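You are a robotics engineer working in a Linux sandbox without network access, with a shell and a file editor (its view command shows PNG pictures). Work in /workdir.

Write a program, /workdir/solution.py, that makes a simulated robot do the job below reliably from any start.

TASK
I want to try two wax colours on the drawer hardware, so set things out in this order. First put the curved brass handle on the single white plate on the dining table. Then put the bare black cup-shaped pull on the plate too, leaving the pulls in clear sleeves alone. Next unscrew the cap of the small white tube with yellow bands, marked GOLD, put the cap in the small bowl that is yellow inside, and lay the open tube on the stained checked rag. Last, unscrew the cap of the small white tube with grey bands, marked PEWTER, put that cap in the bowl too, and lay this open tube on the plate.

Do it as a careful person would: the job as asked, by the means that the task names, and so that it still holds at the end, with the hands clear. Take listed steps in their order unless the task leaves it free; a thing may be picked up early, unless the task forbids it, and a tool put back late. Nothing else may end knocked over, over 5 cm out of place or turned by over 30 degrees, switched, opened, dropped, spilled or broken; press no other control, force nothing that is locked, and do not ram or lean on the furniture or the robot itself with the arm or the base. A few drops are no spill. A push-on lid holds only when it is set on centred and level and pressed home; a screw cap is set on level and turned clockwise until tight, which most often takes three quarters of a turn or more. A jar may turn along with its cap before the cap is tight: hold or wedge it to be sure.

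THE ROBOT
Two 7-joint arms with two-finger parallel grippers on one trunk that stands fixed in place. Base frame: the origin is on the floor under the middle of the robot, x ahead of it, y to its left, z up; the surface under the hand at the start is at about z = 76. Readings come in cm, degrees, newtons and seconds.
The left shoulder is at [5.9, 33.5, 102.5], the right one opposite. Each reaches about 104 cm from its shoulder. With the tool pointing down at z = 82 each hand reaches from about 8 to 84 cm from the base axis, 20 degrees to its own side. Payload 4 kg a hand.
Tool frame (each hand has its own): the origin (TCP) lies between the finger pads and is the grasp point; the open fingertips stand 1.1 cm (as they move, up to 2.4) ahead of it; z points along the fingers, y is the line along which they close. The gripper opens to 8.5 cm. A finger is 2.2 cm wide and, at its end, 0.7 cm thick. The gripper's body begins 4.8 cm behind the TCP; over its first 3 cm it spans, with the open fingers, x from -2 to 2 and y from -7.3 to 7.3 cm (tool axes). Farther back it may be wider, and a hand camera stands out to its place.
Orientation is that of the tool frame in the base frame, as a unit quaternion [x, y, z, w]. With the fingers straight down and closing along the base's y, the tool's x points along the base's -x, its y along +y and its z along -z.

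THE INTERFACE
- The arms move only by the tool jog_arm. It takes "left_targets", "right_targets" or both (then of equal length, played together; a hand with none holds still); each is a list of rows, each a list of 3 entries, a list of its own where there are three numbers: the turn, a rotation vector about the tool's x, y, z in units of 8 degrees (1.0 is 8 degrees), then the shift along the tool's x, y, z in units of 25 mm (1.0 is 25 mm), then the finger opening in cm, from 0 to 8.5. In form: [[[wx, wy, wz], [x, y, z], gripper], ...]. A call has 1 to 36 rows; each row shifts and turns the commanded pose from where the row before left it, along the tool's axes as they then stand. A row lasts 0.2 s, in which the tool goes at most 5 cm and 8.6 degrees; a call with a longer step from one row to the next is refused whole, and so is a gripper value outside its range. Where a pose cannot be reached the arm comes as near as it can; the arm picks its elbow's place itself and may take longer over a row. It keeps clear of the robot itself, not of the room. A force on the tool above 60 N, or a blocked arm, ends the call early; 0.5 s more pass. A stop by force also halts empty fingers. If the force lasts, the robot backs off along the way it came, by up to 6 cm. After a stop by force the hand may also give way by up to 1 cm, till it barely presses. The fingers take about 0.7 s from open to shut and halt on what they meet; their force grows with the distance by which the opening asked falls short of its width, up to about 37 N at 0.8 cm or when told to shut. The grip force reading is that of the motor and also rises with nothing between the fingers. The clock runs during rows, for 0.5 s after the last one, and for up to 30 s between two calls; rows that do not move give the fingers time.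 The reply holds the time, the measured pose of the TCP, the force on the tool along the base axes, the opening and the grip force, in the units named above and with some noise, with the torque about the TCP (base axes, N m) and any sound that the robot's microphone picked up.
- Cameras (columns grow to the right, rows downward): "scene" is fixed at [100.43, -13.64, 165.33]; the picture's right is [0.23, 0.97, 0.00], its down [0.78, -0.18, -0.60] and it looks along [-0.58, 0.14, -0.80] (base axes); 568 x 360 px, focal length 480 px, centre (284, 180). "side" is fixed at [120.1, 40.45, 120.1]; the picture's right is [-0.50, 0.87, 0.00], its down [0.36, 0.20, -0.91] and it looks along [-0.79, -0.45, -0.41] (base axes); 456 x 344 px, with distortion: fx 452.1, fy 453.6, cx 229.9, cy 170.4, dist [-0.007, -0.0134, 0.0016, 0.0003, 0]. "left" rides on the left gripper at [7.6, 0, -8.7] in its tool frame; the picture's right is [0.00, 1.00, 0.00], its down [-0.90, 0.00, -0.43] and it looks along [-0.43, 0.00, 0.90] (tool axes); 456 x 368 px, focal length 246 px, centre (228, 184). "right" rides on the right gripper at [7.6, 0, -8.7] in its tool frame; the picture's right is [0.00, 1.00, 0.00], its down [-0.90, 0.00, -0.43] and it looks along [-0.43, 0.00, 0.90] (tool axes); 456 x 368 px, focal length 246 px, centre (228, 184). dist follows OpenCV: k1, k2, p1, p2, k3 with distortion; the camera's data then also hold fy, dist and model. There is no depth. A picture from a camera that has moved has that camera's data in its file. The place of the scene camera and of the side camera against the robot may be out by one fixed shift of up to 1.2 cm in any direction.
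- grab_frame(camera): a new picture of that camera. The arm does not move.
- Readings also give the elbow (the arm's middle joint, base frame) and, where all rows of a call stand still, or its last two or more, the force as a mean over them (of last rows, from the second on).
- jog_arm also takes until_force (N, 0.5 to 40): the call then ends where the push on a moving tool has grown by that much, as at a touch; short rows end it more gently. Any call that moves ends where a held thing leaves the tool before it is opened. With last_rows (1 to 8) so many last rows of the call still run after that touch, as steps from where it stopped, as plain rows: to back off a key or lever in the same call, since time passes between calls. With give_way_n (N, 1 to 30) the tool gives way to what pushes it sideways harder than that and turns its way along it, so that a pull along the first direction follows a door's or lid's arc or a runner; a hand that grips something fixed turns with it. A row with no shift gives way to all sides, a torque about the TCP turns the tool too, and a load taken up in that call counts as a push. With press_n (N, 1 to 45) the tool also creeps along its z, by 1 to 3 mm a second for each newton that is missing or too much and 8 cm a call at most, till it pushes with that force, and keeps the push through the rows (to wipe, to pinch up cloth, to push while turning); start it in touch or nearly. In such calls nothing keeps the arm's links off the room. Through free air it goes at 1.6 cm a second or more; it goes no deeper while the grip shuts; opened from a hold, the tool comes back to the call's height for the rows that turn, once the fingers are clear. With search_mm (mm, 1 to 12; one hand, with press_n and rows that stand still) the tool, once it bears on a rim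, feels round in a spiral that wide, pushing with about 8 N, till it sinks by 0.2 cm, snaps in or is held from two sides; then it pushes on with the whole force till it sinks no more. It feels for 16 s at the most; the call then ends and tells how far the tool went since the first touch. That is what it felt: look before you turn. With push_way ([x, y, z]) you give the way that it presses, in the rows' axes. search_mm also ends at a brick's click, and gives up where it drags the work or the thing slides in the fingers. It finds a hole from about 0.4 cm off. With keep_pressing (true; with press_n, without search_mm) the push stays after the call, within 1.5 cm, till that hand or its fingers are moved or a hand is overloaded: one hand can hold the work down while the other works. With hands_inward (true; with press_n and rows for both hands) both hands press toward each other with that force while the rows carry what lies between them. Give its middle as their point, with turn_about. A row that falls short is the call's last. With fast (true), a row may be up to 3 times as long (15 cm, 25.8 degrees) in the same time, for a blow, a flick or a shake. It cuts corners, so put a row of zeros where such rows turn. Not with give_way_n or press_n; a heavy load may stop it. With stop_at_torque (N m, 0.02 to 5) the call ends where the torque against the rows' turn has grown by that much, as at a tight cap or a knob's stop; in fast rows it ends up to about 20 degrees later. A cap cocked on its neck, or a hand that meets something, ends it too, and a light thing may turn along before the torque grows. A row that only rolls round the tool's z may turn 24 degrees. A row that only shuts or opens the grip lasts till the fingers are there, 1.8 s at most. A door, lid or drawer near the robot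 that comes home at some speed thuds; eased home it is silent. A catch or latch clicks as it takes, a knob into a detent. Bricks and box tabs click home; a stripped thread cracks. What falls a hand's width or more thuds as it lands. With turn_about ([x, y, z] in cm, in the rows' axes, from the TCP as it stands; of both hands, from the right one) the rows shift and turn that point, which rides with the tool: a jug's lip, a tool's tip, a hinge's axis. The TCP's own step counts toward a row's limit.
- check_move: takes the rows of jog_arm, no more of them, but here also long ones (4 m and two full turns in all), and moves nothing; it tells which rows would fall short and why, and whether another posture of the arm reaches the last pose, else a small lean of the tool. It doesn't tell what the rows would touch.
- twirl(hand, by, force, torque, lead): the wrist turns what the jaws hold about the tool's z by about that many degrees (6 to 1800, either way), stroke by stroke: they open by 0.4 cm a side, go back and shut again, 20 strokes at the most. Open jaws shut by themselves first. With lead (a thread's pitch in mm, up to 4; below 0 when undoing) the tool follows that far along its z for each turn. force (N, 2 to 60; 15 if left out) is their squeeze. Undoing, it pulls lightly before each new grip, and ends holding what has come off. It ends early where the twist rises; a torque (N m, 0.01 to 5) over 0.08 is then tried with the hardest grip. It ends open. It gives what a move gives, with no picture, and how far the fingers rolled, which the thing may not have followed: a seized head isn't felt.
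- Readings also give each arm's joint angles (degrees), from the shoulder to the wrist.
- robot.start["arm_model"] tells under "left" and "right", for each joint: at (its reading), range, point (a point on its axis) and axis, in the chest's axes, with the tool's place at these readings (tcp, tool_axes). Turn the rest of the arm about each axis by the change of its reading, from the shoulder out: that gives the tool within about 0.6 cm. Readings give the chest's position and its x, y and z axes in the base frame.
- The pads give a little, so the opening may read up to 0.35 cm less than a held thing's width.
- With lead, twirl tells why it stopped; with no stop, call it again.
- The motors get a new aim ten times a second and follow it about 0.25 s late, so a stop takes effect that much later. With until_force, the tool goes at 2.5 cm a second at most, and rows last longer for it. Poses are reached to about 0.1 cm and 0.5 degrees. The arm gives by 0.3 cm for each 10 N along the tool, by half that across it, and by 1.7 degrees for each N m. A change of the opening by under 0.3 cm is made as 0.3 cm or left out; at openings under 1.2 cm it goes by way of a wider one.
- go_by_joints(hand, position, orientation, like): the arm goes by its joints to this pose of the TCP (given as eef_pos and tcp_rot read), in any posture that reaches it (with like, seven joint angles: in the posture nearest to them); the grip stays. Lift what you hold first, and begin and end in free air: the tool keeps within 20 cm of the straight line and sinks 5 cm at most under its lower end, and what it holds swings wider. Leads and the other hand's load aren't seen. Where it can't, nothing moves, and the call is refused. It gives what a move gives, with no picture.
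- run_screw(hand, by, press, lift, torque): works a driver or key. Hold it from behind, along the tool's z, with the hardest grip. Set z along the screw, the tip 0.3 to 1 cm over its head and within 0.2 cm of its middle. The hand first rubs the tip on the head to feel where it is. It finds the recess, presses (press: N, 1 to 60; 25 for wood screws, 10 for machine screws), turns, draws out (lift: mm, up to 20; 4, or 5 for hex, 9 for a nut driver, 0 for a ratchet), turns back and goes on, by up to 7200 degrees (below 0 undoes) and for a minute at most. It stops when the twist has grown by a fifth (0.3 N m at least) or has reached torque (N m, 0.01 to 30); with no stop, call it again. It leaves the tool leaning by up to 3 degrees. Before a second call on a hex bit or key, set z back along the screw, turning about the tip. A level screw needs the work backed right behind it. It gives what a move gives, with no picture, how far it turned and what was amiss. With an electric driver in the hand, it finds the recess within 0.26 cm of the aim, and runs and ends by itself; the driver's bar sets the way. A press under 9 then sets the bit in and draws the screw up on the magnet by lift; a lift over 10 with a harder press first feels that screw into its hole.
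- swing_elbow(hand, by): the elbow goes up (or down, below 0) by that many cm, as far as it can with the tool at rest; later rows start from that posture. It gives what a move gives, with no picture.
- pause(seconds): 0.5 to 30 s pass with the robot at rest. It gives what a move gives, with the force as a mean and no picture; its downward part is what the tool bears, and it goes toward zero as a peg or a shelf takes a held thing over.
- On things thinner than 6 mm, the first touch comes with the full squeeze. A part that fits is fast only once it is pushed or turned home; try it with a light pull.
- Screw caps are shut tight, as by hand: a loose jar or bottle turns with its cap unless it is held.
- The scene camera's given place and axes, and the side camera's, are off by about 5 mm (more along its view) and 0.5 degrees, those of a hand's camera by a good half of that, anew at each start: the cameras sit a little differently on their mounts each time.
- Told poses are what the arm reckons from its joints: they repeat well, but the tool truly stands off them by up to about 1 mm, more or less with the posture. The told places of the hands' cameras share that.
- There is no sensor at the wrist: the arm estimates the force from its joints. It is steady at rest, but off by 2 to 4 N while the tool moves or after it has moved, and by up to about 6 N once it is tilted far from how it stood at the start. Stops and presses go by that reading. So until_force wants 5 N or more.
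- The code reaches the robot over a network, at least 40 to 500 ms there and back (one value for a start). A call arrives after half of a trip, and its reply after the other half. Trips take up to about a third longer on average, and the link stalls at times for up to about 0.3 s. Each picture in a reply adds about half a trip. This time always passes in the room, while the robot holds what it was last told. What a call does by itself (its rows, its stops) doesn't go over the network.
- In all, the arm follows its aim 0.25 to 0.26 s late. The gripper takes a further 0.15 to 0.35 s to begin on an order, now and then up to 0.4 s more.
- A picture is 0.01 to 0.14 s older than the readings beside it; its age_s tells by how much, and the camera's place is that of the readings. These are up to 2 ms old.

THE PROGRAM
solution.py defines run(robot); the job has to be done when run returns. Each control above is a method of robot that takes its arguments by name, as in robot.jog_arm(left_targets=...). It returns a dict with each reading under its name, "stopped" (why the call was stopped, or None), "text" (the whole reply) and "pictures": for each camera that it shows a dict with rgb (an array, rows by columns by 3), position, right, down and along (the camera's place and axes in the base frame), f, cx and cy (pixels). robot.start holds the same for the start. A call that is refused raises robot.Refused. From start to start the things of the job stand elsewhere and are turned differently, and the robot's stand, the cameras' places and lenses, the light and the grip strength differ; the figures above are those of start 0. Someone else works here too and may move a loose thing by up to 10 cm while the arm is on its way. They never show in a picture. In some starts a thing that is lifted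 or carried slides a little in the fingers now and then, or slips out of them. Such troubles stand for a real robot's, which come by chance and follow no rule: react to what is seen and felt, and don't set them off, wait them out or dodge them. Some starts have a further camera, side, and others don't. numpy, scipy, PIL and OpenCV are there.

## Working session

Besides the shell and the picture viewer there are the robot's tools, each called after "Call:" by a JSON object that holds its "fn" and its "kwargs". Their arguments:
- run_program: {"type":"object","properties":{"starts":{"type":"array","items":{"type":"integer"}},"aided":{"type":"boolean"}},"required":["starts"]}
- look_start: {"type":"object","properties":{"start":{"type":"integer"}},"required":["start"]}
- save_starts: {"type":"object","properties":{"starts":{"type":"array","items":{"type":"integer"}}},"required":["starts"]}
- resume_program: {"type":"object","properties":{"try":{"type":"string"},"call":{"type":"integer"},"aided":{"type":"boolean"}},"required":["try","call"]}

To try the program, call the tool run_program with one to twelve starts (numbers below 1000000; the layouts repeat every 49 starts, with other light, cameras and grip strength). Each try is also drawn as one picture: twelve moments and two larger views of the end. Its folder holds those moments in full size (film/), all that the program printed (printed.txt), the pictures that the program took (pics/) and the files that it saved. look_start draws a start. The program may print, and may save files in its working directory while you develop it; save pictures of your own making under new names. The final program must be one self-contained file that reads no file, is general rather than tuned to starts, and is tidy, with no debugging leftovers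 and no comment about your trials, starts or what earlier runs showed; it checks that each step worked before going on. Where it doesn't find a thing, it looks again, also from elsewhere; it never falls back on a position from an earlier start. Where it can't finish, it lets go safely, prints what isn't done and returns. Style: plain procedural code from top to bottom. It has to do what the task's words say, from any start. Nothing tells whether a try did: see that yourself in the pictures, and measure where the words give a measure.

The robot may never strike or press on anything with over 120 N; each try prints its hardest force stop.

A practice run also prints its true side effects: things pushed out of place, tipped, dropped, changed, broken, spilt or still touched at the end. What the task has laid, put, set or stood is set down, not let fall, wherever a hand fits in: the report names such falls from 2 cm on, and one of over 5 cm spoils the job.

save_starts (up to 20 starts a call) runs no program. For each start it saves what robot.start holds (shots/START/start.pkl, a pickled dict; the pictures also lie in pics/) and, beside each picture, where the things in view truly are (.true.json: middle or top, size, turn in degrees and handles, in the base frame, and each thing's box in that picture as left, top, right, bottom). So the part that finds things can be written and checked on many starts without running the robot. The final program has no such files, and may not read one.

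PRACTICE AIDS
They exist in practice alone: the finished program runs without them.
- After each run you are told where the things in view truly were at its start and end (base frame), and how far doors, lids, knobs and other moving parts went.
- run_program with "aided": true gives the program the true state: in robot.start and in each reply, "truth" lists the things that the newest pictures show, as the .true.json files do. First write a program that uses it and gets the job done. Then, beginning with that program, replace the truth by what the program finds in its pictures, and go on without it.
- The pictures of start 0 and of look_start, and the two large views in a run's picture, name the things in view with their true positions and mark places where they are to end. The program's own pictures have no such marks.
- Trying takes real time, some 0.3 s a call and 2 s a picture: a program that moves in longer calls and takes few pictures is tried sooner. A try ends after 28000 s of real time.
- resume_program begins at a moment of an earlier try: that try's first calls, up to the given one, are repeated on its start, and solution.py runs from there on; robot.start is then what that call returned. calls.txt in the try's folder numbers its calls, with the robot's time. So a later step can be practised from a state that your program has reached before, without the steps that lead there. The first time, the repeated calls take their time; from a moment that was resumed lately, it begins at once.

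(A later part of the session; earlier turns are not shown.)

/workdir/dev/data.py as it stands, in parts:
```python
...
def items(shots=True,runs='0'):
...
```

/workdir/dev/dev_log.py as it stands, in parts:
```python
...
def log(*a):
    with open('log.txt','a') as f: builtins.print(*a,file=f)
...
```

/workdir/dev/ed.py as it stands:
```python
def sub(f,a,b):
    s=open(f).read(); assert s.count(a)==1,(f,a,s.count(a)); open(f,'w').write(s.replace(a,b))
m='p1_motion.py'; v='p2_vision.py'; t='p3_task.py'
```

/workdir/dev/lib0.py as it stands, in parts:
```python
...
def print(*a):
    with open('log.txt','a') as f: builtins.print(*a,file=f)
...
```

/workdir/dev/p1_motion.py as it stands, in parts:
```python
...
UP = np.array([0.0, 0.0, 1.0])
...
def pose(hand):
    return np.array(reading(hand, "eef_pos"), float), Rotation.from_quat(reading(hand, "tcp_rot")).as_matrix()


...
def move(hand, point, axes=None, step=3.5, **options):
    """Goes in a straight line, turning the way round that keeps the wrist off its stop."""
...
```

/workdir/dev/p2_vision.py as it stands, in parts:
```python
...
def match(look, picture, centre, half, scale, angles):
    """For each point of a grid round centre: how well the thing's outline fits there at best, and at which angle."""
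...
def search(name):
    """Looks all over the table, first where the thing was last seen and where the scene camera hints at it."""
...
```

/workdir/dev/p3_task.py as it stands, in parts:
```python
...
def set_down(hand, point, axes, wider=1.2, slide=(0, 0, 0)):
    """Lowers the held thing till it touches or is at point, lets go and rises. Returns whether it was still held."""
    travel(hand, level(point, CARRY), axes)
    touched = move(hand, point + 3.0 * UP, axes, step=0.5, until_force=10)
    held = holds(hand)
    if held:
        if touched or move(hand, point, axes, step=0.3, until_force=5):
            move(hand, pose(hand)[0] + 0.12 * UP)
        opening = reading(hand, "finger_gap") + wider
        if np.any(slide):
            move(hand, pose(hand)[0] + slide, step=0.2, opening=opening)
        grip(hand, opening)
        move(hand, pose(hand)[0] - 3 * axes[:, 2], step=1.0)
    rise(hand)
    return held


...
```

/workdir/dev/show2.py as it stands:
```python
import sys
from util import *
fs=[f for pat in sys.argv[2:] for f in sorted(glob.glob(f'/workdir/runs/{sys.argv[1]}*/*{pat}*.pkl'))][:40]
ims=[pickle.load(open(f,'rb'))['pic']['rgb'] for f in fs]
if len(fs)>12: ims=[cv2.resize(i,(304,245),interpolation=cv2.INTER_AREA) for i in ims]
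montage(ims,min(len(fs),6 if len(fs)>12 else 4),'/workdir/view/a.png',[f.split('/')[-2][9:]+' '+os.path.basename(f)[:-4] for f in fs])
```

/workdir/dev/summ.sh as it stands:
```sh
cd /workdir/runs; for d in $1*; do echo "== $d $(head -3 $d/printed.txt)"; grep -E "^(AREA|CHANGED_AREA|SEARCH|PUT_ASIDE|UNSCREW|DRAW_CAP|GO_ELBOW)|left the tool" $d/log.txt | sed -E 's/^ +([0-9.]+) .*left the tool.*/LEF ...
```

View /workdir/view/a.png

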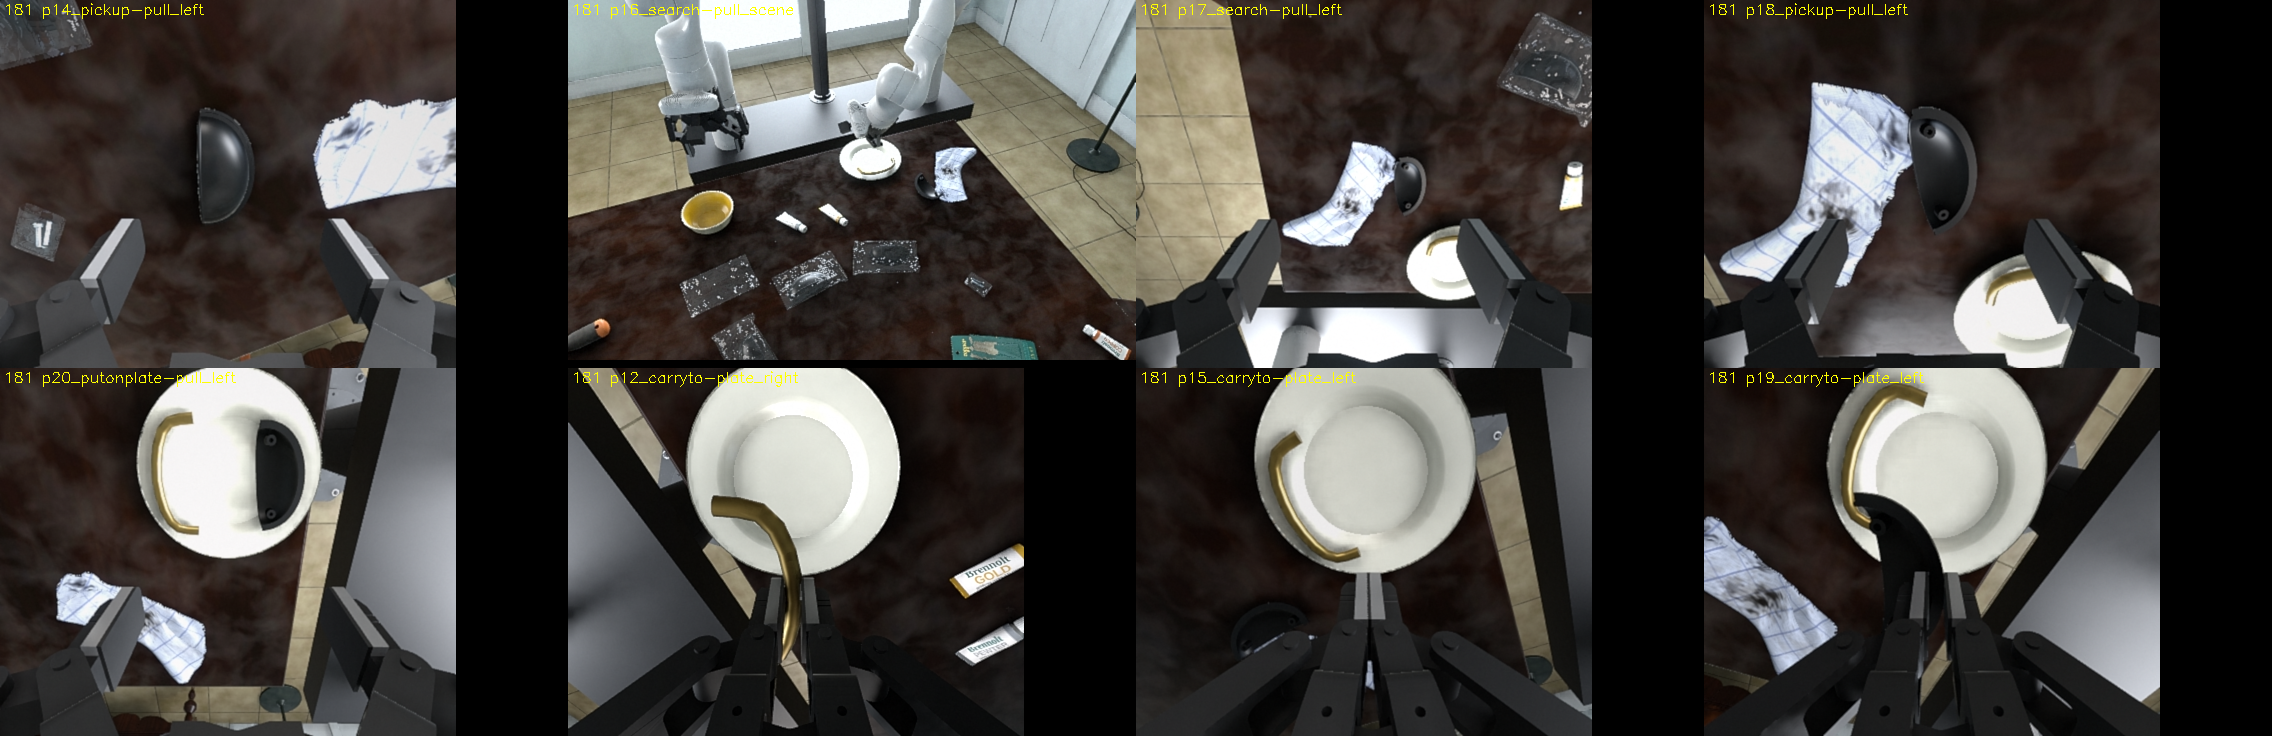

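```bash
cd /workdir/runs; python - <<'EOF'
import glob,re,collections
C=collections.Counter()
for f in sorted(glob.glob('0[23]*/log.txt')):
    if int(f[:3])<23: continue
    L=[l for l in open(f) if re.match(r' +[\d.]+ [lr] ',l) or l.startswith('SET_DOWN')]
    for k,l in enumerate(L):
        m=re.search(r'stopped in row (\d+).*changed by',l)
        if not m: continue
        if not any(x.startswith('SET_DOWN') for x in L[k:k+7]): continue
        z=lambda s: float(re.search(r'\[(.*?)\]',s).group(1).split()[2])
        try: d=z(L[k-1])-z(l)
        except: continue
        C[round(d*2)/2]+=1
        if d<1.6: print(f[:12],round(d,2),l[:125].strip(),'row',m.group(1))
print(sorted(C.items()))
EOF
```

```text
024_start31/ 0.0 74.1 r 12 [48.23  6.59 82.23] 103 [30. 34.] g 0.0 0.76 17.7 F [2.4, -2.4, 0.4] q [  -9.  -30. -102.] e 133 STOP stopped in row 3
026_start209 0.63 157.0 l 10 [32.03  1.88 81.84] 86 [-30.  17.] g 0.0 0.83 26.7 F [-0.8, -1.1, 1.6] q [-8. 83. 54.] e 128 STOP stopped in row row 4
026_start36/ 0.23 206.7 r 10 [34.78  1.14 82.12] 90 [-32.   0.] g 0.0 0.8 42.8 F [0.0, -1.6, -0.2] q [ -25.   78. -113.] e 129 STOP stopped i row 3
027_start59/ 0.76 411.2 l 10 [43.86  7.55 81.25] 90 [0. 7.] g 2.11 2.31 4.3 F [-1.4, 1.2, -0.8] q [19. 48. 37.] e 135 STOP stopped in row 5 ( row 5
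028_start116 0.07 86.6 l 12 [35.49  7.39 82.44] -90 [-35.  -0.] g 0.0 0.45 26.8 F [-0.7, -0.8, 1.4] q [-30.  82. -96.] e 129 STOP stopped in row 3
029_start156 0.53 55.9 l 10 [31.98  2.67 81.09] 90 [-25.  -0.] g 0.0 1.13 41.7 F [0.5, 1.4, -0.1] q [-0. 60. 48.] e 132 STOP stopped in row row 4
029_start159 0.1 66.5 l 11 [27.8   0.89 81.96] -90 [-35.  -0.] g 0.0 0.4 20.0 F [0.9, -0.2, 1.8] q [ -32.   75. -106.] e 131 STOP stopped i row 3
029_start168 0.26 76.4 l 10 [31.22  2.23 81.97] -90 [-33.   0.] g 0.0 0.75 31.5 F [0.4, -1.9, 1.5] q [-40.  83. -96.] e 129 STOP stopped in row 4
034_start222 0.06 85.1 l 12 [28.63 -4.02 82.3 ] 90 [-35.  -0.] g 0.0 0.41 18.9 F [-1.3, 1.3, -0.1] q [-10.  71.  48.] e 128 STOP stopped in row 3
035_start181 0.01 90.4 l 10 [28.55  2.56 82.28] 90 [-30.   0.] g 0.0 0.87 27.6 F [1.5, 0.4, -0.7] q [ 0. 62. 44.] e 131 STOP stopped in row row 3
[(0.0, 6), (0.5, 3), (1.0, 1), (1.5, 1), (2.0, 4), (2.5, 160), (3.0, 26)]
```

```bash
cd /workdir/dev; python - <<'EOF'
from ed import *
sub(t,'''        if touched or move(hand, point, axes, step=0.3, until_force=5):
            move(hand, pose(hand)[0] + 0.12 * UP)
''','''        touched = touched or move(hand, point, axes, step=0.3, until_force=5)
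        if touched and pose(hand)[0][2] > point[2] + 1.2:  # an early touch may be only the force reading's error
            touched = move(hand, point, axes, step=0.3, until_force=7)
        if touched:
            move(hand, pose(hand)[0] + 0.12 * UP)
''')
EOF
cat p1_motion.py p2_vision.py p3_task.py dev_log.py > ../solution.py
```

```text
(no output)
```

Call:
{"fn": "run_program", "kwargs": {"starts": [181,222,116,159,247,249,253,256], "aided": true}}

```text
start 181: the program ran to its end; ended at 310 s after 167 calls; force stops 0; side effects: none; picture: runs/036_start181/film.png
truly, at the start (base frame, cm): curved brass handle middle [73.5, -10.5, 76.5], turned 97.0 degrees; tea plate middle [31.8, 2.2, 77.0], turned -15.0 degrees; cup pull middle [59.0, 13.1, 77.1], turned 57.0 degrees; gold wax tube middle [46.6, -13.6, 76.7], turned 110.0 degrees; small bowl middle [37.5, -42.2, 78.3], turned -150.0 degrees; checked rag middle [42.9, 23.0, 76.3], its own corners [[37.8, 31.7, 76.8], [35.5, 21.0, 76.3], [52.8, 15.3, 76.1], [53.7, 19.9, 76.6]], 100% lying open; pewter wax tube middle [45.3, -24.0, 76.7], turned 120.0 degrees; tube cap middle [48.5, -22.1, 77.2], turned 120.0 degrees; tube cap middle [50.1, -12.3, 77.2], turned 110.0 degrees; pull sleeve middle [61.9, -24.3, 77.0], its own corners [[65.4, -16.6, 76.8], [56.2, -17.8, 76.4], [59.2, -32.1, 77.0], [67.3, -30.7, 77.0]], 92% lying open; wrapped cup pull middle [62.2, -25.4, 77.2], turned 100.0 degrees; pull sleeve middle [62.7, -6.8, 77.0], its own corners [[55.8, -11.7, 76.9], [64.4, -15.3, 76.4], [69.0, -1.4, 77.0], [61.2, 1.4, 77.0]], 93% lying open; empty sleeve middle [56.0, -42.8, 76.1], its own corners [[52.7, -51.2, 76.2], [61.9, -49.5, 76.3], [59.2, -34.8, 76.1], [50.2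, -36.4, 76.3]], 100% lying open; wrapped cup pull middle [63.0, -5.7, 77.2], turned -110.0 degrees; machine screw middle [75.2, 9.5, 76.4], turned 37.0 degrees; machine screw middle [75.8, 9.2, 76.4], turned -142.0 degrees
truly, at the end (base frame, cm): curved brass handle middle [36.8, 2.5, 78.1], turned -89.0 degrees; tea plate middle [31.8, 2.2, 77.0], turned -15.0 degrees; cup pull middle [28.7, 2.4, 77.6], turned 87.0 degrees; gold wax tube middle [43.6, 22.1, 76.9], turned -121.0 degrees; small bowl middle [37.5, -42.2, 78.3], turned -150.0 degrees; checked rag middle [42.9, 23.0, 76.3], its own corners [[37.7, 31.6, 76.9], [35.5, 21.0, 76.3], [52.7, 15.3, 76.1], [53.7, 19.8, 76.8]], 100% lying open; pewter wax tube middle [34.4, 2.1, 77.2], turned -174.0 degrees; tube cap middle [38.3, -41.3, 77.4], turned -137.0 degrees; tube cap middle [36.5, -43.2, 77.4], turned -138.0 degrees; empty sleeve middle [56.0, -42.8, 76.1], its own corners [[52.7, -51.2, 76.2], [61.9, -49.5, 76.3], [59.2, -34.8, 76.1], [50.2, -36.4, 76.3]], 100% lying open; wrapped cup pull middle [62.2, -25.4, 77.2], turned 100.0 degrees; pull sleeve middle [61.9, -24.3, 77.0], its own corners [[65.4, -16.6, 76.8], [56.2, -17.8, 76.4], [59.2, -32.1, 77.0], [67.3, -30.7, 77.0]], 92% lying open; pull sleeve middle [73.2, -40.0, 77.0], its own corners [[65.3, -37.2, 76.8], [67.3, -46.4, 76.4], [81.3, -42.1, 77.0], [79.2, -34.2, 77.1]], 92% lying open; wrapped cup pull middle [74.3, -39.7, 77.2], turned -165.0 degrees; pull sleeve middle [62.7, -6.8, 77.0], its own corners [[55.8, -11.7, 76.9], [64.4, -15.3, 76.4], [69.0, -1.4, 77.0], [61.2, 1.4, 77.0]], 93% lying open; machine screw middle [69.7, -58.1, 76.3], turned -20.0 degrees

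start 222: the program ran to its end; ended at 411 s after 185 calls; force stops 0; side effects: none; picture: runs/036_start222/film.png
truly, at the start (base frame, cm): curved brass handle middle [74.1, -7.7, 76.5], turned -83.0 degrees; tea plate middle [31.1, -3.7, 77.0], turned 166.0 degrees; cup pull middle [56.8, 18.9, 77.1], turned 107.0 degrees; gold wax tube middle [46.6, -18.6, 76.7], turned 110.0 degrees; small bowl middle [29.9, -41.0, 78.3], turned 137.0 degrees; checked rag middle [42.9, 18.0, 76.3], its own corners [[37.8, 26.7, 76.8], [35.5, 16.0, 76.3], [52.7, 10.3, 76.1], [53.7, 14.9, 76.6]], 100% lying open; pewter wax tube middle [45.3, -29.0, 76.7], turned 120.0 degrees; tube cap middle [50.1, -17.3, 77.2], turned 110.0 degrees; tube cap middle [48.5, -27.1, 77.2], turned 120.0 degrees; pull sleeve middle [61.9, -29.3, 77.0], its own corners [[65.4, -21.6, 76.8], [56.2, -22.8, 76.4], [59.2, -37.1, 77.0], [67.3, -35.7, 77.0]], 92% lying open; pull sleeve middle [62.6, -11.8, 77.0], its own corners [[55.8, -16.7, 76.9], [64.4, -20.3, 76.4], [69.0, -6.4, 77.0], [61.2, -3.6, 77.0]], 93% lying open; wrapped cup pull middle [63.0, -10.7, 77.2], turned -110.0 degrees; wrapped cup pull middle [62.2, -30.4, 77.2], turned 100.0 degrees; empty sleeve middle [56.0, -47.8, 76.1], its own corners [[52.7, -56.2, 76.2], [61.9, -54.5, 76.3], [59.2, -39.8, 76.1], [50.2, -41.4, 76.3]], 100% lying open; machine screw middle [75.2, 4.5, 76.4], turned 37.0 degrees; machine screw middle [75.8, 4.2, 76.4], turned -142.0 degrees
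truly, at the end (base frame, cm): curved brass handle middle [36.2, -4.0, 78.1], turned -91.0 degrees; tea plate middle [31.1, -3.7, 77.0], turned 166.0 degrees; cup pull middle [28.0, -3.7, 77.6], turned 90.0 degrees; gold wax tube middle [43.7, 17.0, 76.9], turned -121.0 degrees; small bowl middle [29.9, -41.0, 78.3], turned 137.0 degrees; checked rag middle [42.9, 18.0, 76.3], its own corners [[37.8, 26.6, 76.9], [35.5, 16.0, 76.3], [52.7, 10.3, 76.1], [53.7, 14.9, 76.8]], 100% lying open; pewter wax tube middle [34.4, -3.8, 77.2], turned 179.0 degrees; tube cap middle [30.9, -40.2, 77.4], turned -137.0 degrees; tube cap middle [28.9, -41.9, 77.4], turned -138.0 degrees; empty sleeve middle [56.0, -47.8, 76.1], its own corners [[52.7, -56.2, 76.2], [61.9, -54.5, 76.3], [59.2, -39.8, 76.1], [50.2, -41.4, 76.3]], 100% lying open; pull sleeve middle [61.9, -29.3, 77.0], its own corners [[65.4, -21.6, 76.8], [56.2, -22.8, 76.4], [59.2, -37.1, 77.0], [67.3, -35.7, 77.0]], 92% lying open; wrapped cup pull middle [62.2, -30.4, 77.2], turned 100.0 degrees; pull sleeve middle [62.6, -11.8, 77.0], its own corners [[55.8, -16.7, 76.9], [64.4, -20.3, 76.4], [69.0, -6.4, 77.0], [61.2, -3.6, 77.0]], 93% lying open; pull sleeve middle [73.2, -45.0, 77.0], its own corners [[65.3, -42.2, 76.8], [67.3, -51.4, 76.4], [81.3, -47.1, 77.0], [79.2, -39.2, 77.1]], 92% lying open; wrapped cup pull middle [63.0, -10.7, 77.2], turned -110.0 degrees; wrapped cup pull middle [74.3, -44.7, 77.2], turned -165.0 degrees

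start 116: the program ran to its end; ended at 329 s after 176 calls; force stops 0; side effects: none; picture: runs/036_start116/film.png
truly, at the start (base frame, cm): curved brass handle middle [57.3, 15.5, 76.5], turned 98.0 degrees; tea plate middle [37.2, 7.6, 77.0], turned -173.0 degrees; cup pull middle [73.6, 3.4, 77.1], turned 83.0 degrees; gold wax tube middle [46.6, -8.6, 76.7], turned 110.0 degrees; small bowl middle [38.6, -31.2, 78.3], turned -76.0 degrees; checked rag middle [42.9, 28.0, 76.3], its own corners [[37.8, 36.7, 76.8], [35.5, 26.0, 76.3], [52.8, 20.3, 76.1], [53.7, 24.9, 76.6]], 100% lying open; pewter wax tube middle [45.3, -19.0, 76.7], turned 120.0 degrees; tube cap middle [48.5, -17.1, 77.2], turned 120.0 degrees; tube cap middle [50.1, -7.3, 77.2], turned 110.0 degrees; pull sleeve middle [61.9, -19.3, 77.0], its own corners [[65.4, -11.6, 76.8], [56.2, -12.8, 76.4], [59.2, -27.1, 77.0], [67.3, -25.7, 77.0]], 92% lying open; wrapped cup pull middle [62.2, -20.4, 77.2], turned 100.0 degrees; pull sleeve middle [62.7, -1.8, 77.0], its own corners [[55.8, -6.7, 76.9], [64.4, -10.3, 76.4], [69.0, 3.6, 77.0], [61.2, 6.4, 77.0]], 93% lying open; wrapped cup pull middle [63.0, -0.7, 77.2], turned -110.0 degrees; empty sleeve middle [56.0, -37.8, 76.1], its own corners [[52.7, -46.2, 76.2], [61.9, -44.5, 76.3], [59.2, -29.8, 76.1], [50.2, -31.4, 76.3]], 100% lying open; pull sleeve middle [73.2, -35.0, 77.0], its own corners [[65.3, -32.2, 76.8], [67.3, -41.4, 76.4], [81.3, -37.1, 77.0], [79.2, -29.2, 77.1]], 92% lying open; wrapped cup pull middle [74.3, -34.7, 77.2], turned -165.0 degrees
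truly, at the end (base frame, cm): curved brass handle middle [42.2, 7.3, 78.1], turned -90.0 degrees; tea plate middle [37.2, 7.6, 77.0], turned -173.0 degrees; cup pull middle [32.7, 6.6, 77.4], turned -75.0 degrees; gold wax tube middle [43.6, 27.1, 76.9], turned -123.0 degrees; small bowl middle [38.6, -31.2, 78.3], turned -76.0 degrees; checked rag middle [42.9, 28.0, 76.3], its own corners [[37.8, 36.6, 76.9], [35.5, 26.0, 76.3], [52.8, 20.3, 76.1], [53.7, 24.9, 76.8]], 100% lying open; pewter wax tube middle [38.8, 7.6, 77.2], turned 179.0 degrees; tube cap middle [38.0, -32.2, 77.4], turned -115.0 degrees; tube cap middle [39.2, -30.1, 77.4], turned -115.0 degrees; empty sleeve middle [56.0, -37.8, 76.1], its own corners [[52.7, -46.2, 76.2], [61.9, -44.5, 76.3], [59.2, -29.8, 76.1], [50.2, -31.4, 76.3]], 100% lying open; wrapped cup pull middle [62.2, -20.4, 77.2], turned 100.0 degrees; pull sleeve middle [61.9, -19.3, 77.0], its own corners [[65.4, -11.6, 76.8], [56.2, -12.8, 76.4], [59.2, -27.1, 77.0], [67.3, -25.7, 77.0]], 92% lying open; pull sleeve middle [73.2, -35.0, 77.0], its own corners [[65.3, -32.2, 76.8], [67.3, -41.4, 76.4], [81.3, -37.1, 77.0], [79.2, -29.2, 77.1]], 92% lying open; wrapped cup pull middle [74.3, -34.7, 77.2], turned -165.0 degrees; machine screw middle [69.7, -53.1, 76.3], turned -20.0 degrees; machine screw middle [69.8, -56.4, 76.3], turned 8.0 degrees

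start 159: the program ran to its end; ended at 334 s after 170 calls; force stops 0; side effects: none; picture: runs/036_start159/film.png
truly, at the start (base frame, cm): curved brass handle middle [50.2, 10.6, 76.5], turned 3.0 degrees; tea plate middle [30.6, 0.7, 77.0], turned -175.0 degrees; cup pull middle [59.5, 21.7, 77.1], turned 32.0 degrees; gold wax tube middle [46.6, -8.6, 76.7], turned 110.0 degrees; small bowl middle [34.9, -44.2, 78.3], turned -88.0 degrees; checked rag middle [42.9, 28.0, 76.3], its own corners [[37.8, 36.7, 76.8], [35.5, 26.0, 76.3], [52.8, 20.3, 76.1], [53.7, 24.9, 76.6]], 100% lying open; pewter wax tube middle [45.3, -19.0, 76.7], turned 120.0 degrees; tube cap middle [48.5, -17.1, 77.2], turned 120.0 degrees; tube cap middle [50.1, -7.3, 77.2], turned 110.0 degrees; pull sleeve middle [61.9, -19.3, 77.0], its own corners [[65.4, -11.6, 76.8], [56.2, -12.8, 76.4], [59.2, -27.1, 77.0], [67.3, -25.7, 77.0]], 92% lying open; wrapped cup pull middle [62.2, -20.4, 77.2], turned 100.0 degrees; pull sleeve middle [62.7, -1.8, 77.0], its own corners [[55.8, -6.7, 76.9], [64.4, -10.3, 76.4], [69.0, 3.6, 77.0], [61.2, 6.4, 77.0]], 93% lying open; wrapped cup pull middle [63.0, -0.7, 77.2], turned -110.0 degrees; empty sleeve middle [56.0, -37.8, 76.1], its own corners [[52.7, -46.2, 76.2], [61.9, -44.5, 76.3], [59.2, -29.8, 76.1], [50.2, -31.4, 76.3]], 100% lying open; pull sleeve middle [73.2, -35.0, 77.0], its own corners [[65.3, -32.2, 76.8], [67.3, -41.4, 76.4], [81.3, -37.1, 77.0], [79.2, -29.2, 77.1]], 92% lying open; wrapped cup pull middle [74.3, -34.7, 77.2], turned -165.0 degrees
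truly, at the end (base frame, cm): curved brass handle middle [35.4, 1.2, 78.0], turned -90.0 degrees; tea plate middle [30.6, 0.7, 77.0], turned -175.0 degrees; cup pull middle [27.9, 0.4, 77.6], turned 94.0 degrees; gold wax tube middle [43.8, 27.0, 76.9], turned -116.0 degrees; small bowl middle [34.9, -44.2, 78.3], turned -88.0 degrees; checked rag middle [42.9, 28.0, 76.3], its own corners [[37.8, 36.6, 76.9], [35.5, 26.0, 76.2], [52.8, 20.3, 76.1], [53.7, 24.9, 76.7]], 100% lying open; pewter wax tube middle [34.2, 0.7, 77.3], turned 178.0 degrees; tube cap middle [35.9, -43.3, 77.4], turned -138.0 degrees; tube cap middle [33.9, -44.9, 77.4], turned -144.0 degrees; empty sleeve middle [56.0, -37.8, 76.1], its own corners [[52.7, -46.2, 76.2], [61.9, -44.5, 76.3], [59.2, -29.8, 76.1], [50.2, -31.4, 76.3]], 100% lying open; wrapped cup pull middle [62.2, -20.4, 77.2], turned 100.0 degrees; pull sleeve middle [61.9, -19.3, 77.0], its own corners [[65.4, -11.6, 76.8], [56.2, -12.8, 76.4], [59.2, -27.1, 77.0], [67.3, -25.7, 77.0]], 92% lying open; pull sleeve middle [73.2, -35.0, 77.0], its own corners [[65.3, -32.2, 76.8], [67.3, -41.4, 76.4], [81.3, -37.1, 77.0], [79.2, -29.2, 77.1]], 92% lying open; wrapped cup pull middle [74.3, -34.7, 77.2], turned -165.0 degrees; machine screw middle [69.7, -53.1, 76.3], turned -20.0 degrees; machine screw middle [69.8, -56.4, 76.3], turned 8.0 degrees

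start 247: the program ran to its end; ended at 405 s after 169 calls; force stops 0; side effects: none; picture: runs/036_start247/film.png
truly, at the start (base frame, cm): curved brass handle middle [63.5, 23.2, 76.5], turned 171.0 degrees; tea plate middle [30.0, -8.4, 77.0], turned 89.0 degrees; cup pull middle [68.5, 9.5, 77.1], turned -98.0 degrees; gold wax tube middle [46.6, -13.6, 76.7], turned 110.0 degrees; small bowl middle [30.6, -58.1, 78.3], turned -52.0 degrees; checked rag middle [42.9, 23.0, 76.3], its own corners [[37.8, 31.7, 76.8], [35.5, 21.0, 76.3], [52.8, 15.3, 76.1], [53.7, 19.9, 76.6]], 100% lying open; pewter wax tube middle [45.3, -24.0, 76.7], turned 120.0 degrees; tube cap middle [48.5, -22.1, 77.2], turned 120.0 degrees; tube cap middle [50.1, -12.3, 77.2], turned 110.0 degrees; pull sleeve middle [61.9, -24.3, 77.0], its own corners [[65.4, -16.6, 76.8], [56.2, -17.8, 76.4], [59.2, -32.1, 77.0], [67.3, -30.7, 77.0]], 92% lying open; wrapped cup pull middle [62.2, -25.4, 77.2], turned 100.0 degrees; pull sleeve middle [62.7, -6.8, 77.0], its own corners [[55.8, -11.7, 76.9], [64.4, -15.3, 76.4], [69.0, -1.4, 77.0], [61.2, 1.4, 77.0]], 93% lying open; empty sleeve middle [56.0, -42.8, 76.1], its own corners [[52.7, -51.2, 76.2], [61.9, -49.5, 76.3], [59.2, -34.8, 76.1], [50.2, -36.4, 76.3]], 100% lying open; machine screw middle [75.2, 9.5, 76.4], turned 37.0 degrees; wrapped cup pull middle [63.0, -5.7, 77.2], turned -110.0 degrees; machine screw middle [75.8, 9.2, 76.4], turned -142.0 degrees
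truly, at the end (base frame, cm): curved brass handle middle [34.5, -8.4, 78.0], turned -89.0 degrees; tea plate middle [30.0, -8.4, 77.0], turned 89.0 degrees; cup pull middle [27.1, -8.7, 77.6], turned 97.0 degrees; gold wax tube middle [44.0, 21.8, 76.9], turned -120.0 degrees; small bowl middle [30.6, -58.1, 78.3], turned -52.0 degrees; checked rag middle [42.9, 23.0, 76.3], its own corners [[37.8, 31.6, 76.9], [35.5, 21.0, 76.3], [52.7, 15.3, 76.1], [53.7, 19.9, 76.8]], 100% lying open; pewter wax tube middle [32.9, -8.0, 77.5], turned 176.0 degrees; empty sleeve middle [56.0, -42.8, 76.1], its own corners [[52.7, -51.2, 76.2], [61.9, -49.5, 76.3], [59.2, -34.8, 76.1], [50.2, -36.4, 76.3]], 100% lying open; wrapped cup pull middle [62.2, -25.4, 77.2], turned 100.0 degrees; pull sleeve middle [61.9, -24.3, 77.0], its own corners [[65.4, -16.6, 76.8], [56.2, -17.8, 76.4], [59.2, -32.1, 77.0], [67.3, -30.7, 77.0]], 92% lying open; tube cap middle [31.8, -57.9, 77.4], turned -165.0 degrees; tube cap middle [29.3, -58.6, 77.4], turned -164.0 degrees; pull sleeve middle [73.2, -40.0, 77.0], its own corners [[65.3, -37.2, 76.8], [67.3, -46.4, 76.4], [81.3, -42.1, 77.0], [79.2, -34.2, 77.1]], 92% lying open; wrapped cup pull middle [74.3, -39.7, 77.2], turned -165.0 degrees; pull sleeve middle [62.7, -6.8, 77.0], its own corners [[55.8, -11.7, 76.9], [64.4, -15.3, 76.4], [69.0, -1.4, 77.0], [61.2, 1.4, 77.0]], 93% lying open; machine screw middle [69.7, -58.1, 76.3], turned -20.0 degrees

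start 249: the program ran to its end; ended at 327 s after 166 calls; force stops 0; side effects: none; picture: runs/036_start249/film.png
truly, at the start (base frame, cm): curved brass handle middle [67.6, 12.6, 76.5], turned -163.0 degrees; tea plate middle [43.9, 7.0, 77.0], turned 153.0 degrees; cup pull middle [64.2, 30.2, 77.1], turned 66.0 degrees; gold wax tube middle [51.6, -8.6, 76.7], turned 110.0 degrees; small bowl middle [34.2, -44.0, 78.3], turned -135.0 degrees; checked rag middle [47.9, 28.0, 76.3], its own corners [[42.8, 36.7, 76.8], [40.5, 26.0, 76.3], [57.8, 20.3, 76.1], [58.7, 24.9, 76.6]], 100% lying open; pewter wax tube middle [50.3, -19.0, 76.7], turned 120.0 degrees; tube cap middle [53.5, -17.1, 77.2], turned 120.0 degrees; tube cap middle [55.1, -7.3, 77.2], turned 110.0 degrees; pull sleeve middle [66.9, -19.3, 77.0], its own corners [[70.4, -11.6, 76.8], [61.2, -12.8, 76.4], [64.2, -27.1, 77.0], [72.3, -25.7, 77.0]], 92% lying open; wrapped cup pull middle [67.2, -20.4, 77.2], turned 100.0 degrees; pull sleeve middle [67.7, -1.8, 77.0], its own corners [[60.8, -6.7, 76.9], [69.4, -10.3, 76.4], [74.0, 3.6, 77.0], [66.2, 6.4, 77.0]], 93% lying open; wrapped cup pull middle [68.0, -0.7, 77.2], turned -110.0 degrees; empty sleeve middle [61.0, -37.8, 76.1], its own corners [[57.7, -46.2, 76.2], [66.9, -44.5, 76.3], [64.2, -29.8, 76.1], [55.2, -31.4, 76.3]], 100% lying open; pull sleeve middle [78.2, -35.0, 77.0], its own corners [[70.3, -32.2, 76.8], [72.3, -41.4, 76.4], [86.3, -37.1, 77.0], [84.2, -29.2, 77.1]], 92% lying open; wrapped cup pull middle [79.3, -34.7, 77.2], turned -165.0 degrees
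truly, at the end (base frame, cm): curved brass handle middle [49.1, 6.5, 78.1], turned -92.0 degrees; tea plate middle [43.9, 7.0, 77.0], turned 152.0 degrees; cup pull middle [40.8, 6.9, 77.6], turned 92.0 degrees; gold wax tube middle [48.1, 26.8, 76.9], turned -116.0 degrees; small bowl middle [34.2, -44.0, 78.3], turned -135.0 degrees; checked rag middle [47.9, 28.0, 76.3], its own corners [[42.7, 36.6, 76.9], [40.5, 26.0, 76.3], [57.8, 20.3, 76.1], [58.7, 24.8, 76.8]], 100% lying open; pewter wax tube middle [46.5, 6.9, 77.2], turned -174.0 degrees; tube cap middle [35.3, -42.9, 77.4], turned -137.0 degrees; tube cap middle [33.3, -44.6, 77.4], turned -136.0 degrees; empty sleeve middle [61.0, -37.8, 76.1], its own corners [[57.7, -46.2, 76.2], [66.9, -44.5, 76.3], [64.2, -29.8, 76.1], [55.2, -31.4, 76.3]], 100% lying open; wrapped cup pull middle [67.2, -20.4, 77.2], turned 100.0 degrees; pull sleeve middle [66.9, -19.3, 77.0], its own corners [[70.4, -11.6, 76.8], [61.2, -12.8, 76.4], [64.2, -27.1, 77.0], [72.3, -25.7, 77.0]], 92% lying open; pull sleeve middle [78.2, -35.0, 77.0], its own corners [[70.3, -32.2, 76.8], [72.3, -41.4, 76.4], [86.3, -37.1, 77.0], [84.2, -29.2, 77.1]], 92% lying open; wrapped cup pull middle [79.3, -34.7, 77.2], turned -165.0 degrees

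start 253: the program ran to its end; ended at 289 s after 159 calls; force stops 0; side effects: none; picture: runs/036_start253/film.png
truly, at the start (base frame, cm): curved brass handle middle [59.4, 18.2, 76.5], turned -84.0 degrees; tea plate middle [42.9, 2.7, 77.0], turned 173.0 degrees; cup pull middle [60.6, 29.3, 77.1], turned -1.0 degrees; gold wax tube middle [46.6, -13.6, 76.7], turned 110.0 degrees; small bowl middle [27.7, -50.5, 78.3], turned 175.0 degrees; checked rag middle [42.9, 23.0, 76.3], its own corners [[37.8, 31.7, 76.8], [35.5, 21.0, 76.3], [52.8, 15.3, 76.1], [53.7, 19.9, 76.6]], 100% lying open; pewter wax tube middle [45.3, -24.0, 76.7], turned 120.0 degrees; tube cap middle [48.5, -22.1, 77.2], turned 120.0 degrees; tube cap middle [50.1, -12.3, 77.2], turned 110.0 degrees; pull sleeve middle [61.9, -24.3, 77.0], its own corners [[65.4, -16.6, 76.8], [56.2, -17.8, 76.4], [59.2, -32.1, 77.0], [67.3, -30.7, 77.0]], 92% lying open; wrapped cup pull middle [62.2, -25.4, 77.2], turned 100.0 degrees; pull sleeve middle [62.7, -6.8, 77.0], its own corners [[55.8, -11.7, 76.9], [64.4, -15.3, 76.4], [69.0, -1.4, 77.0], [61.2, 1.4, 77.0]], 93% lying open; wrapped cup pull middle [63.0, -5.7, 77.2], turned -110.0 degrees; machine screw middle [75.2, 9.5, 76.4], turned 37.0 degrees; machine screw middle [75.8, 9.2, 76.4], turned -142.0 degrees; screw bag middle [75.8, 9.1, 76.4], its own corners [[79.0, 8.6, 76.2], [77.1, 12.1, 76.2], [72.8, 9.5, 76.5], [74.4, 6.4, 76.5]], 98% lying open
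truly, at the end (base frame, cm): curved brass handle middle [47.8, 2.6, 78.1], turned -91.0 degrees; tea plate middle [42.9, 2.7, 77.0], turned 173.0 degrees; cup pull middle [39.8, 2.6, 77.6], turned 92.0 degrees; gold wax tube middle [43.3, 22.2, 76.9], turned -121.0 degrees; small bowl middle [27.7, -50.5, 78.3], turned 175.0 degrees; checked rag middle [42.9, 23.0, 76.3], its own corners [[37.8, 31.6, 76.9], [35.5, 21.0, 76.3], [52.7, 15.3, 76.1], [53.7, 19.8, 76.8]], 100% lying open; pewter wax tube middle [46.0, 2.6, 77.2], turned -174.0 degrees; empty sleeve middle [56.0, -42.8, 76.1], its own corners [[52.7, -51.2, 76.2], [61.9, -49.5, 76.3], [59.2, -34.8, 76.1], [50.2, -36.4, 76.3]], 100% lying open; tube cap middle [29.0, -49.8, 77.4], turned -157.0 degrees; tube cap middle [26.6, -50.7, 77.4], turned -157.0 degrees; wrapped cup pull middle [62.2, -25.4, 77.2], turned 100.0 degrees; pull sleeve middle [61.9, -24.3, 77.0], its own corners [[65.4, -16.6, 76.8], [56.2, -17.8, 76.4], [59.2, -32.1, 77.0], [67.3, -30.7, 77.0]], 92% lying open; pull sleeve middle [73.2, -40.0, 77.0], its own corners [[65.3, -37.2, 76.8], [67.3, -46.4, 76.4], [81.3, -42.1, 77.0], [79.2, -34.2, 77.1]], 92% lying open; wrapped cup pull middle [74.3, -39.7, 77.2], turned -165.0 degrees; pull sleeve middle [62.7, -6.8, 77.0], its own corners [[55.8, -11.7, 76.9], [64.4, -15.3, 76.4], [69.0, -1.4, 77.0], [61.2, 1.4, 77.0]], 93% lying open; machine screw middle [69.7, -58.1, 76.3], turned -20.0 degrees

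start 256: the program ran to its end; ended at 319 s after 164 calls; force stops 0; side effects: none; picture: runs/036_start256/film.png
truly, at the start (base frame, cm): curved brass handle middle [52.0, 12.5, 76.5], turned -107.0 degrees; tea plate middle [33.5, 7.6, 77.0], turned -7.0 degrees; cup pull middle [64.3, 15.5, 77.1], turned -22.0 degrees; gold wax tube middle [46.6, -8.6, 76.7], turned 110.0 degrees; small bowl middle [28.3, -43.4, 78.3], turned -104.0 degrees; checked rag middle [42.9, 28.0, 76.3], its own corners [[37.8, 36.7, 76.8], [35.5, 26.0, 76.3], [52.7, 20.3, 76.1], [53.7, 24.9, 76.6]], 100% lying open; pewter wax tube middle [45.3, -19.0, 76.7], turned 120.0 degrees; tube cap middle [48.6, -17.1, 77.2], turned 120.0 degrees; pull sleeve middle [62.0, -19.3, 77.0], its own corners [[65.4, -11.6, 76.8], [56.2, -12.8, 76.4], [59.2, -27.1, 77.0], [67.3, -25.7, 77.0]], 92% lying open; tube cap middle [50.1, -7.3, 77.2], turned 110.0 degrees; wrapped cup pull middle [62.2, -20.4, 77.2], turned 100.0 degrees; pull sleeve middle [62.7, -1.8, 77.0], its own corners [[55.8, -6.7, 76.9], [64.4, -10.2, 76.4], [69.0, 3.6, 77.0], [61.2, 6.5, 77.0]], 93% lying open; empty sleeve middle [56.0, -37.8, 76.1], its own corners [[52.7, -46.1, 76.2], [61.9, -44.5, 76.3], [59.2, -29.8, 76.1], [50.2, -31.4, 76.3]], 100% lying open; wrapped cup pull middle [63.0, -0.7, 77.2], turned -110.0 degrees; pull sleeve middle [73.3, -35.0, 77.0], its own corners [[65.3, -32.2, 76.8], [67.3, -41.3, 76.4], [81.3, -37.1, 77.0], [79.2, -29.1, 77.1]], 92% lying open; wrapped cup pull middle [74.4, -34.6, 77.2], turned -165.0 degrees
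truly, at the end (base frame, cm): curved brass handle middle [38.6, 7.7, 78.1], turned -90.0 degrees; tea plate middle [33.5, 7.6, 77.0], turned -7.0 degrees; cup pull middle [30.3, 7.6, 77.6], turned 89.0 degrees; gold wax tube middle [43.3, 27.2, 76.9], turned -116.0 degrees; small bowl middle [28.3, -43.4, 78.3], turned -104.0 degrees; checked rag middle [42.9, 28.0, 76.3], its own corners [[37.7, 36.6, 76.9], [35.5, 26.0, 76.3], [52.7, 20.3, 76.1], [53.7, 24.9, 76.8]], 100% lying open; pewter wax tube middle [36.4, 7.7, 77.2], turned -175.0 degrees; tube cap middle [29.5, -42.6, 77.4], turned -144.0 degrees; empty sleeve middle [56.0, -37.8, 76.1], its own corners [[52.7, -46.1, 76.2], [61.9, -44.5, 76.3], [59.2, -29.8, 76.1], [50.2, -31.4, 76.3]], 100% lying open; tube cap middle [27.4, -44.1, 77.4], turned -143.0 degrees; wrapped cup pull middle [62.2, -20.4, 77.2], turned 100.0 degrees; pull sleeve middle [62.0, -19.3, 77.0], its own corners [[65.4, -11.6, 76.8], [56.2, -12.8, 76.4], [59.2, -27.1, 77.0], [67.3, -25.7, 77.0]], 92% lying open; pull sleeve middle [73.3, -35.0, 77.0], its own corners [[65.3, -32.2, 76.8], [67.3, -41.3, 76.4], [81.3, -37.1, 77.0], [79.2, -29.1, 77.1]], 92% lying open; wrapped cup pull middle [74.4, -34.6, 77.2], turned -165.0 degrees; machine screw middle [69.7, -53.1, 76.3], turned -20.0 degrees; machine screw middle [69.8, -56.4, 76.3], turned 8.0 degrees
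```

```bash
cd /workdir/dev; bash summ.sh 036; python show2.py 036 laytube-pewter; tail -22 ../runs/036_start247/log.txt | grep -v SIGHT | cut -c1-160
```

```text
== 036_start116 
S plate;brass 12.0;S pull;dark 36.1;S bowl;D;U;pale 2.0;11.2;D;U;pale 4.0;8.0;
== 036_start159 
S plate;S rag;S handle;brass 10.8;LEFT@67.0;dark 30.0;S bowl;D;U;pale 2.0;8.7;D;U;pale 4.1;9.8;
== 036_start181 
S plate;S handle;brass 11.2;dark 24.3;S bowl;D;U;pale 2.0;10.6;D;U;pale 3.9;12.4;
== 036_start222 
S plate;S handle;brass 12.7;dark 31.2;S bowl;D;U;pale 1.9;10.6;PUT_ASIDE right [48.8 -8.2 76. ];D;U;pale 3.7;9.9;
== 036_start247 
S plate;brass 11.8;S pull;dark 33.7;S bowl;D;U;pale 2.0;11.2;D;U;pale 4.0;14.0;
== 036_start249 
GO_ELBOW_UP left None;GO_ELBOW_UP left None;S handle;brass 12.3;LEFT@62.2;dark 24.6;S bowl;D;U;pale 1.9;11.9;D;U;pale 3.9;13.3;
== 036_start253 
S plate;brass 12.4;LEFT@44.1;dark 34.8;S bowl;D;U;pale 1.9;12.0;D;U;pale 3.7;13.4;
== 036_start256 
S plate;brass 10.7;S pull;LEFT@54.0;dark 33.6;S bowl;D;U;pale 1.9;11.4;D;U;pale 3.8;12.9;
SEE bowl (array([ 30.6, -58.3]), 0) true ([30.6, -58.1, 78.3], -52.0, 0)
AREA pale 4.0
  380.3 l 1 [49.26 -0.96 84.49] 80 [ -6. -32.] g 1.5 1.63 5.1 F [0.5, -2.8, -1.7] q [-7. 36. 82.] e 130 
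  382.6 l 6 [29.62 -4.4  89.02] 90 [ 0. -0.] g 1.5 1.63 5.7 F [-0.2, -0.6, 1.3] q [ 8. 51. 25.] e 140 
PIC 32 carryto-plate left
SEE plate (array([29.9, -8.4]), 0) true ([30.0, -8.4, 77.0], 89.0, 0)
CLEAR_SPOT china [2.6 0.6 0. ]
  384.8 l 2 [32.51 -8.31 84.45] 90 [-0.  7.] g 1.5 1.63 5.5 F [-3.0, 0.1, 2.9] q [12. 59. 22.] e 134 
  386.8 l 5 [32.49 -8.23 82.06] 90 [0. 7.] g 1.5 1.63 5.5 F [-2.3, -1.4, 0.2] q [12. 56. 22.] e 133 
  389.9 l 11 [32.55 -8.32 79.08] 90 [0. 7.] g 1.5 1.63 5.4 F [-0.7, 0.1, -1.2] q [13. 52. 21.] e 132 
  392.0 l 3 [32.55 -8.31 79.09] 90 [0. 7.] g 2.83 2.81 0.1 F [-0.6, 0.2, -0.9] q [13. 52. 21.] e 132 
  393.6 l 3 [32.45 -8.72 82.08] 90 [0. 7.] g 2.83 2.81 0.1 F [-0.2, -0.1, 0.0] q [12. 56. 21.] e 133 
  395.0 l 2 [32.49 -8.69 84.53] 90 [0. 7.] g 2.83 2.81 0.1 F [1.3, -0.1, 2.0] q [12. 60. 22.] e 134 
SET_DOWN left True
  397.0 l 2 [29.88 -4.56 88.95] 90 [0. 0.] g 8.5 8.52 0.1 F [0.3, -0.9, 1.6] q [ 9. 52. 24.] e 139 
PIC 33 laytube-pewter left
SEE plate (array([30. , -8.5]), 0) true ([30.0, -8.4, 77.0], 89.0, 0)
CHANGED_AREA 14.0
  401.7 l 13 [ 42.09  36.04 101.87] 159 [-0. -0.] g 8.5 8.52 0.0 F [-0.9, -1.8, 1.3] q [-2. 69. 28.] e 144 
  404.5 r 9 [ 41.93 -35.95 102.22] -91 [0. 0.] g 8.5 8.52 0.1 F [0.6, 1.1, 1.0] q [ -5.  70. 100.] e 144 
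```

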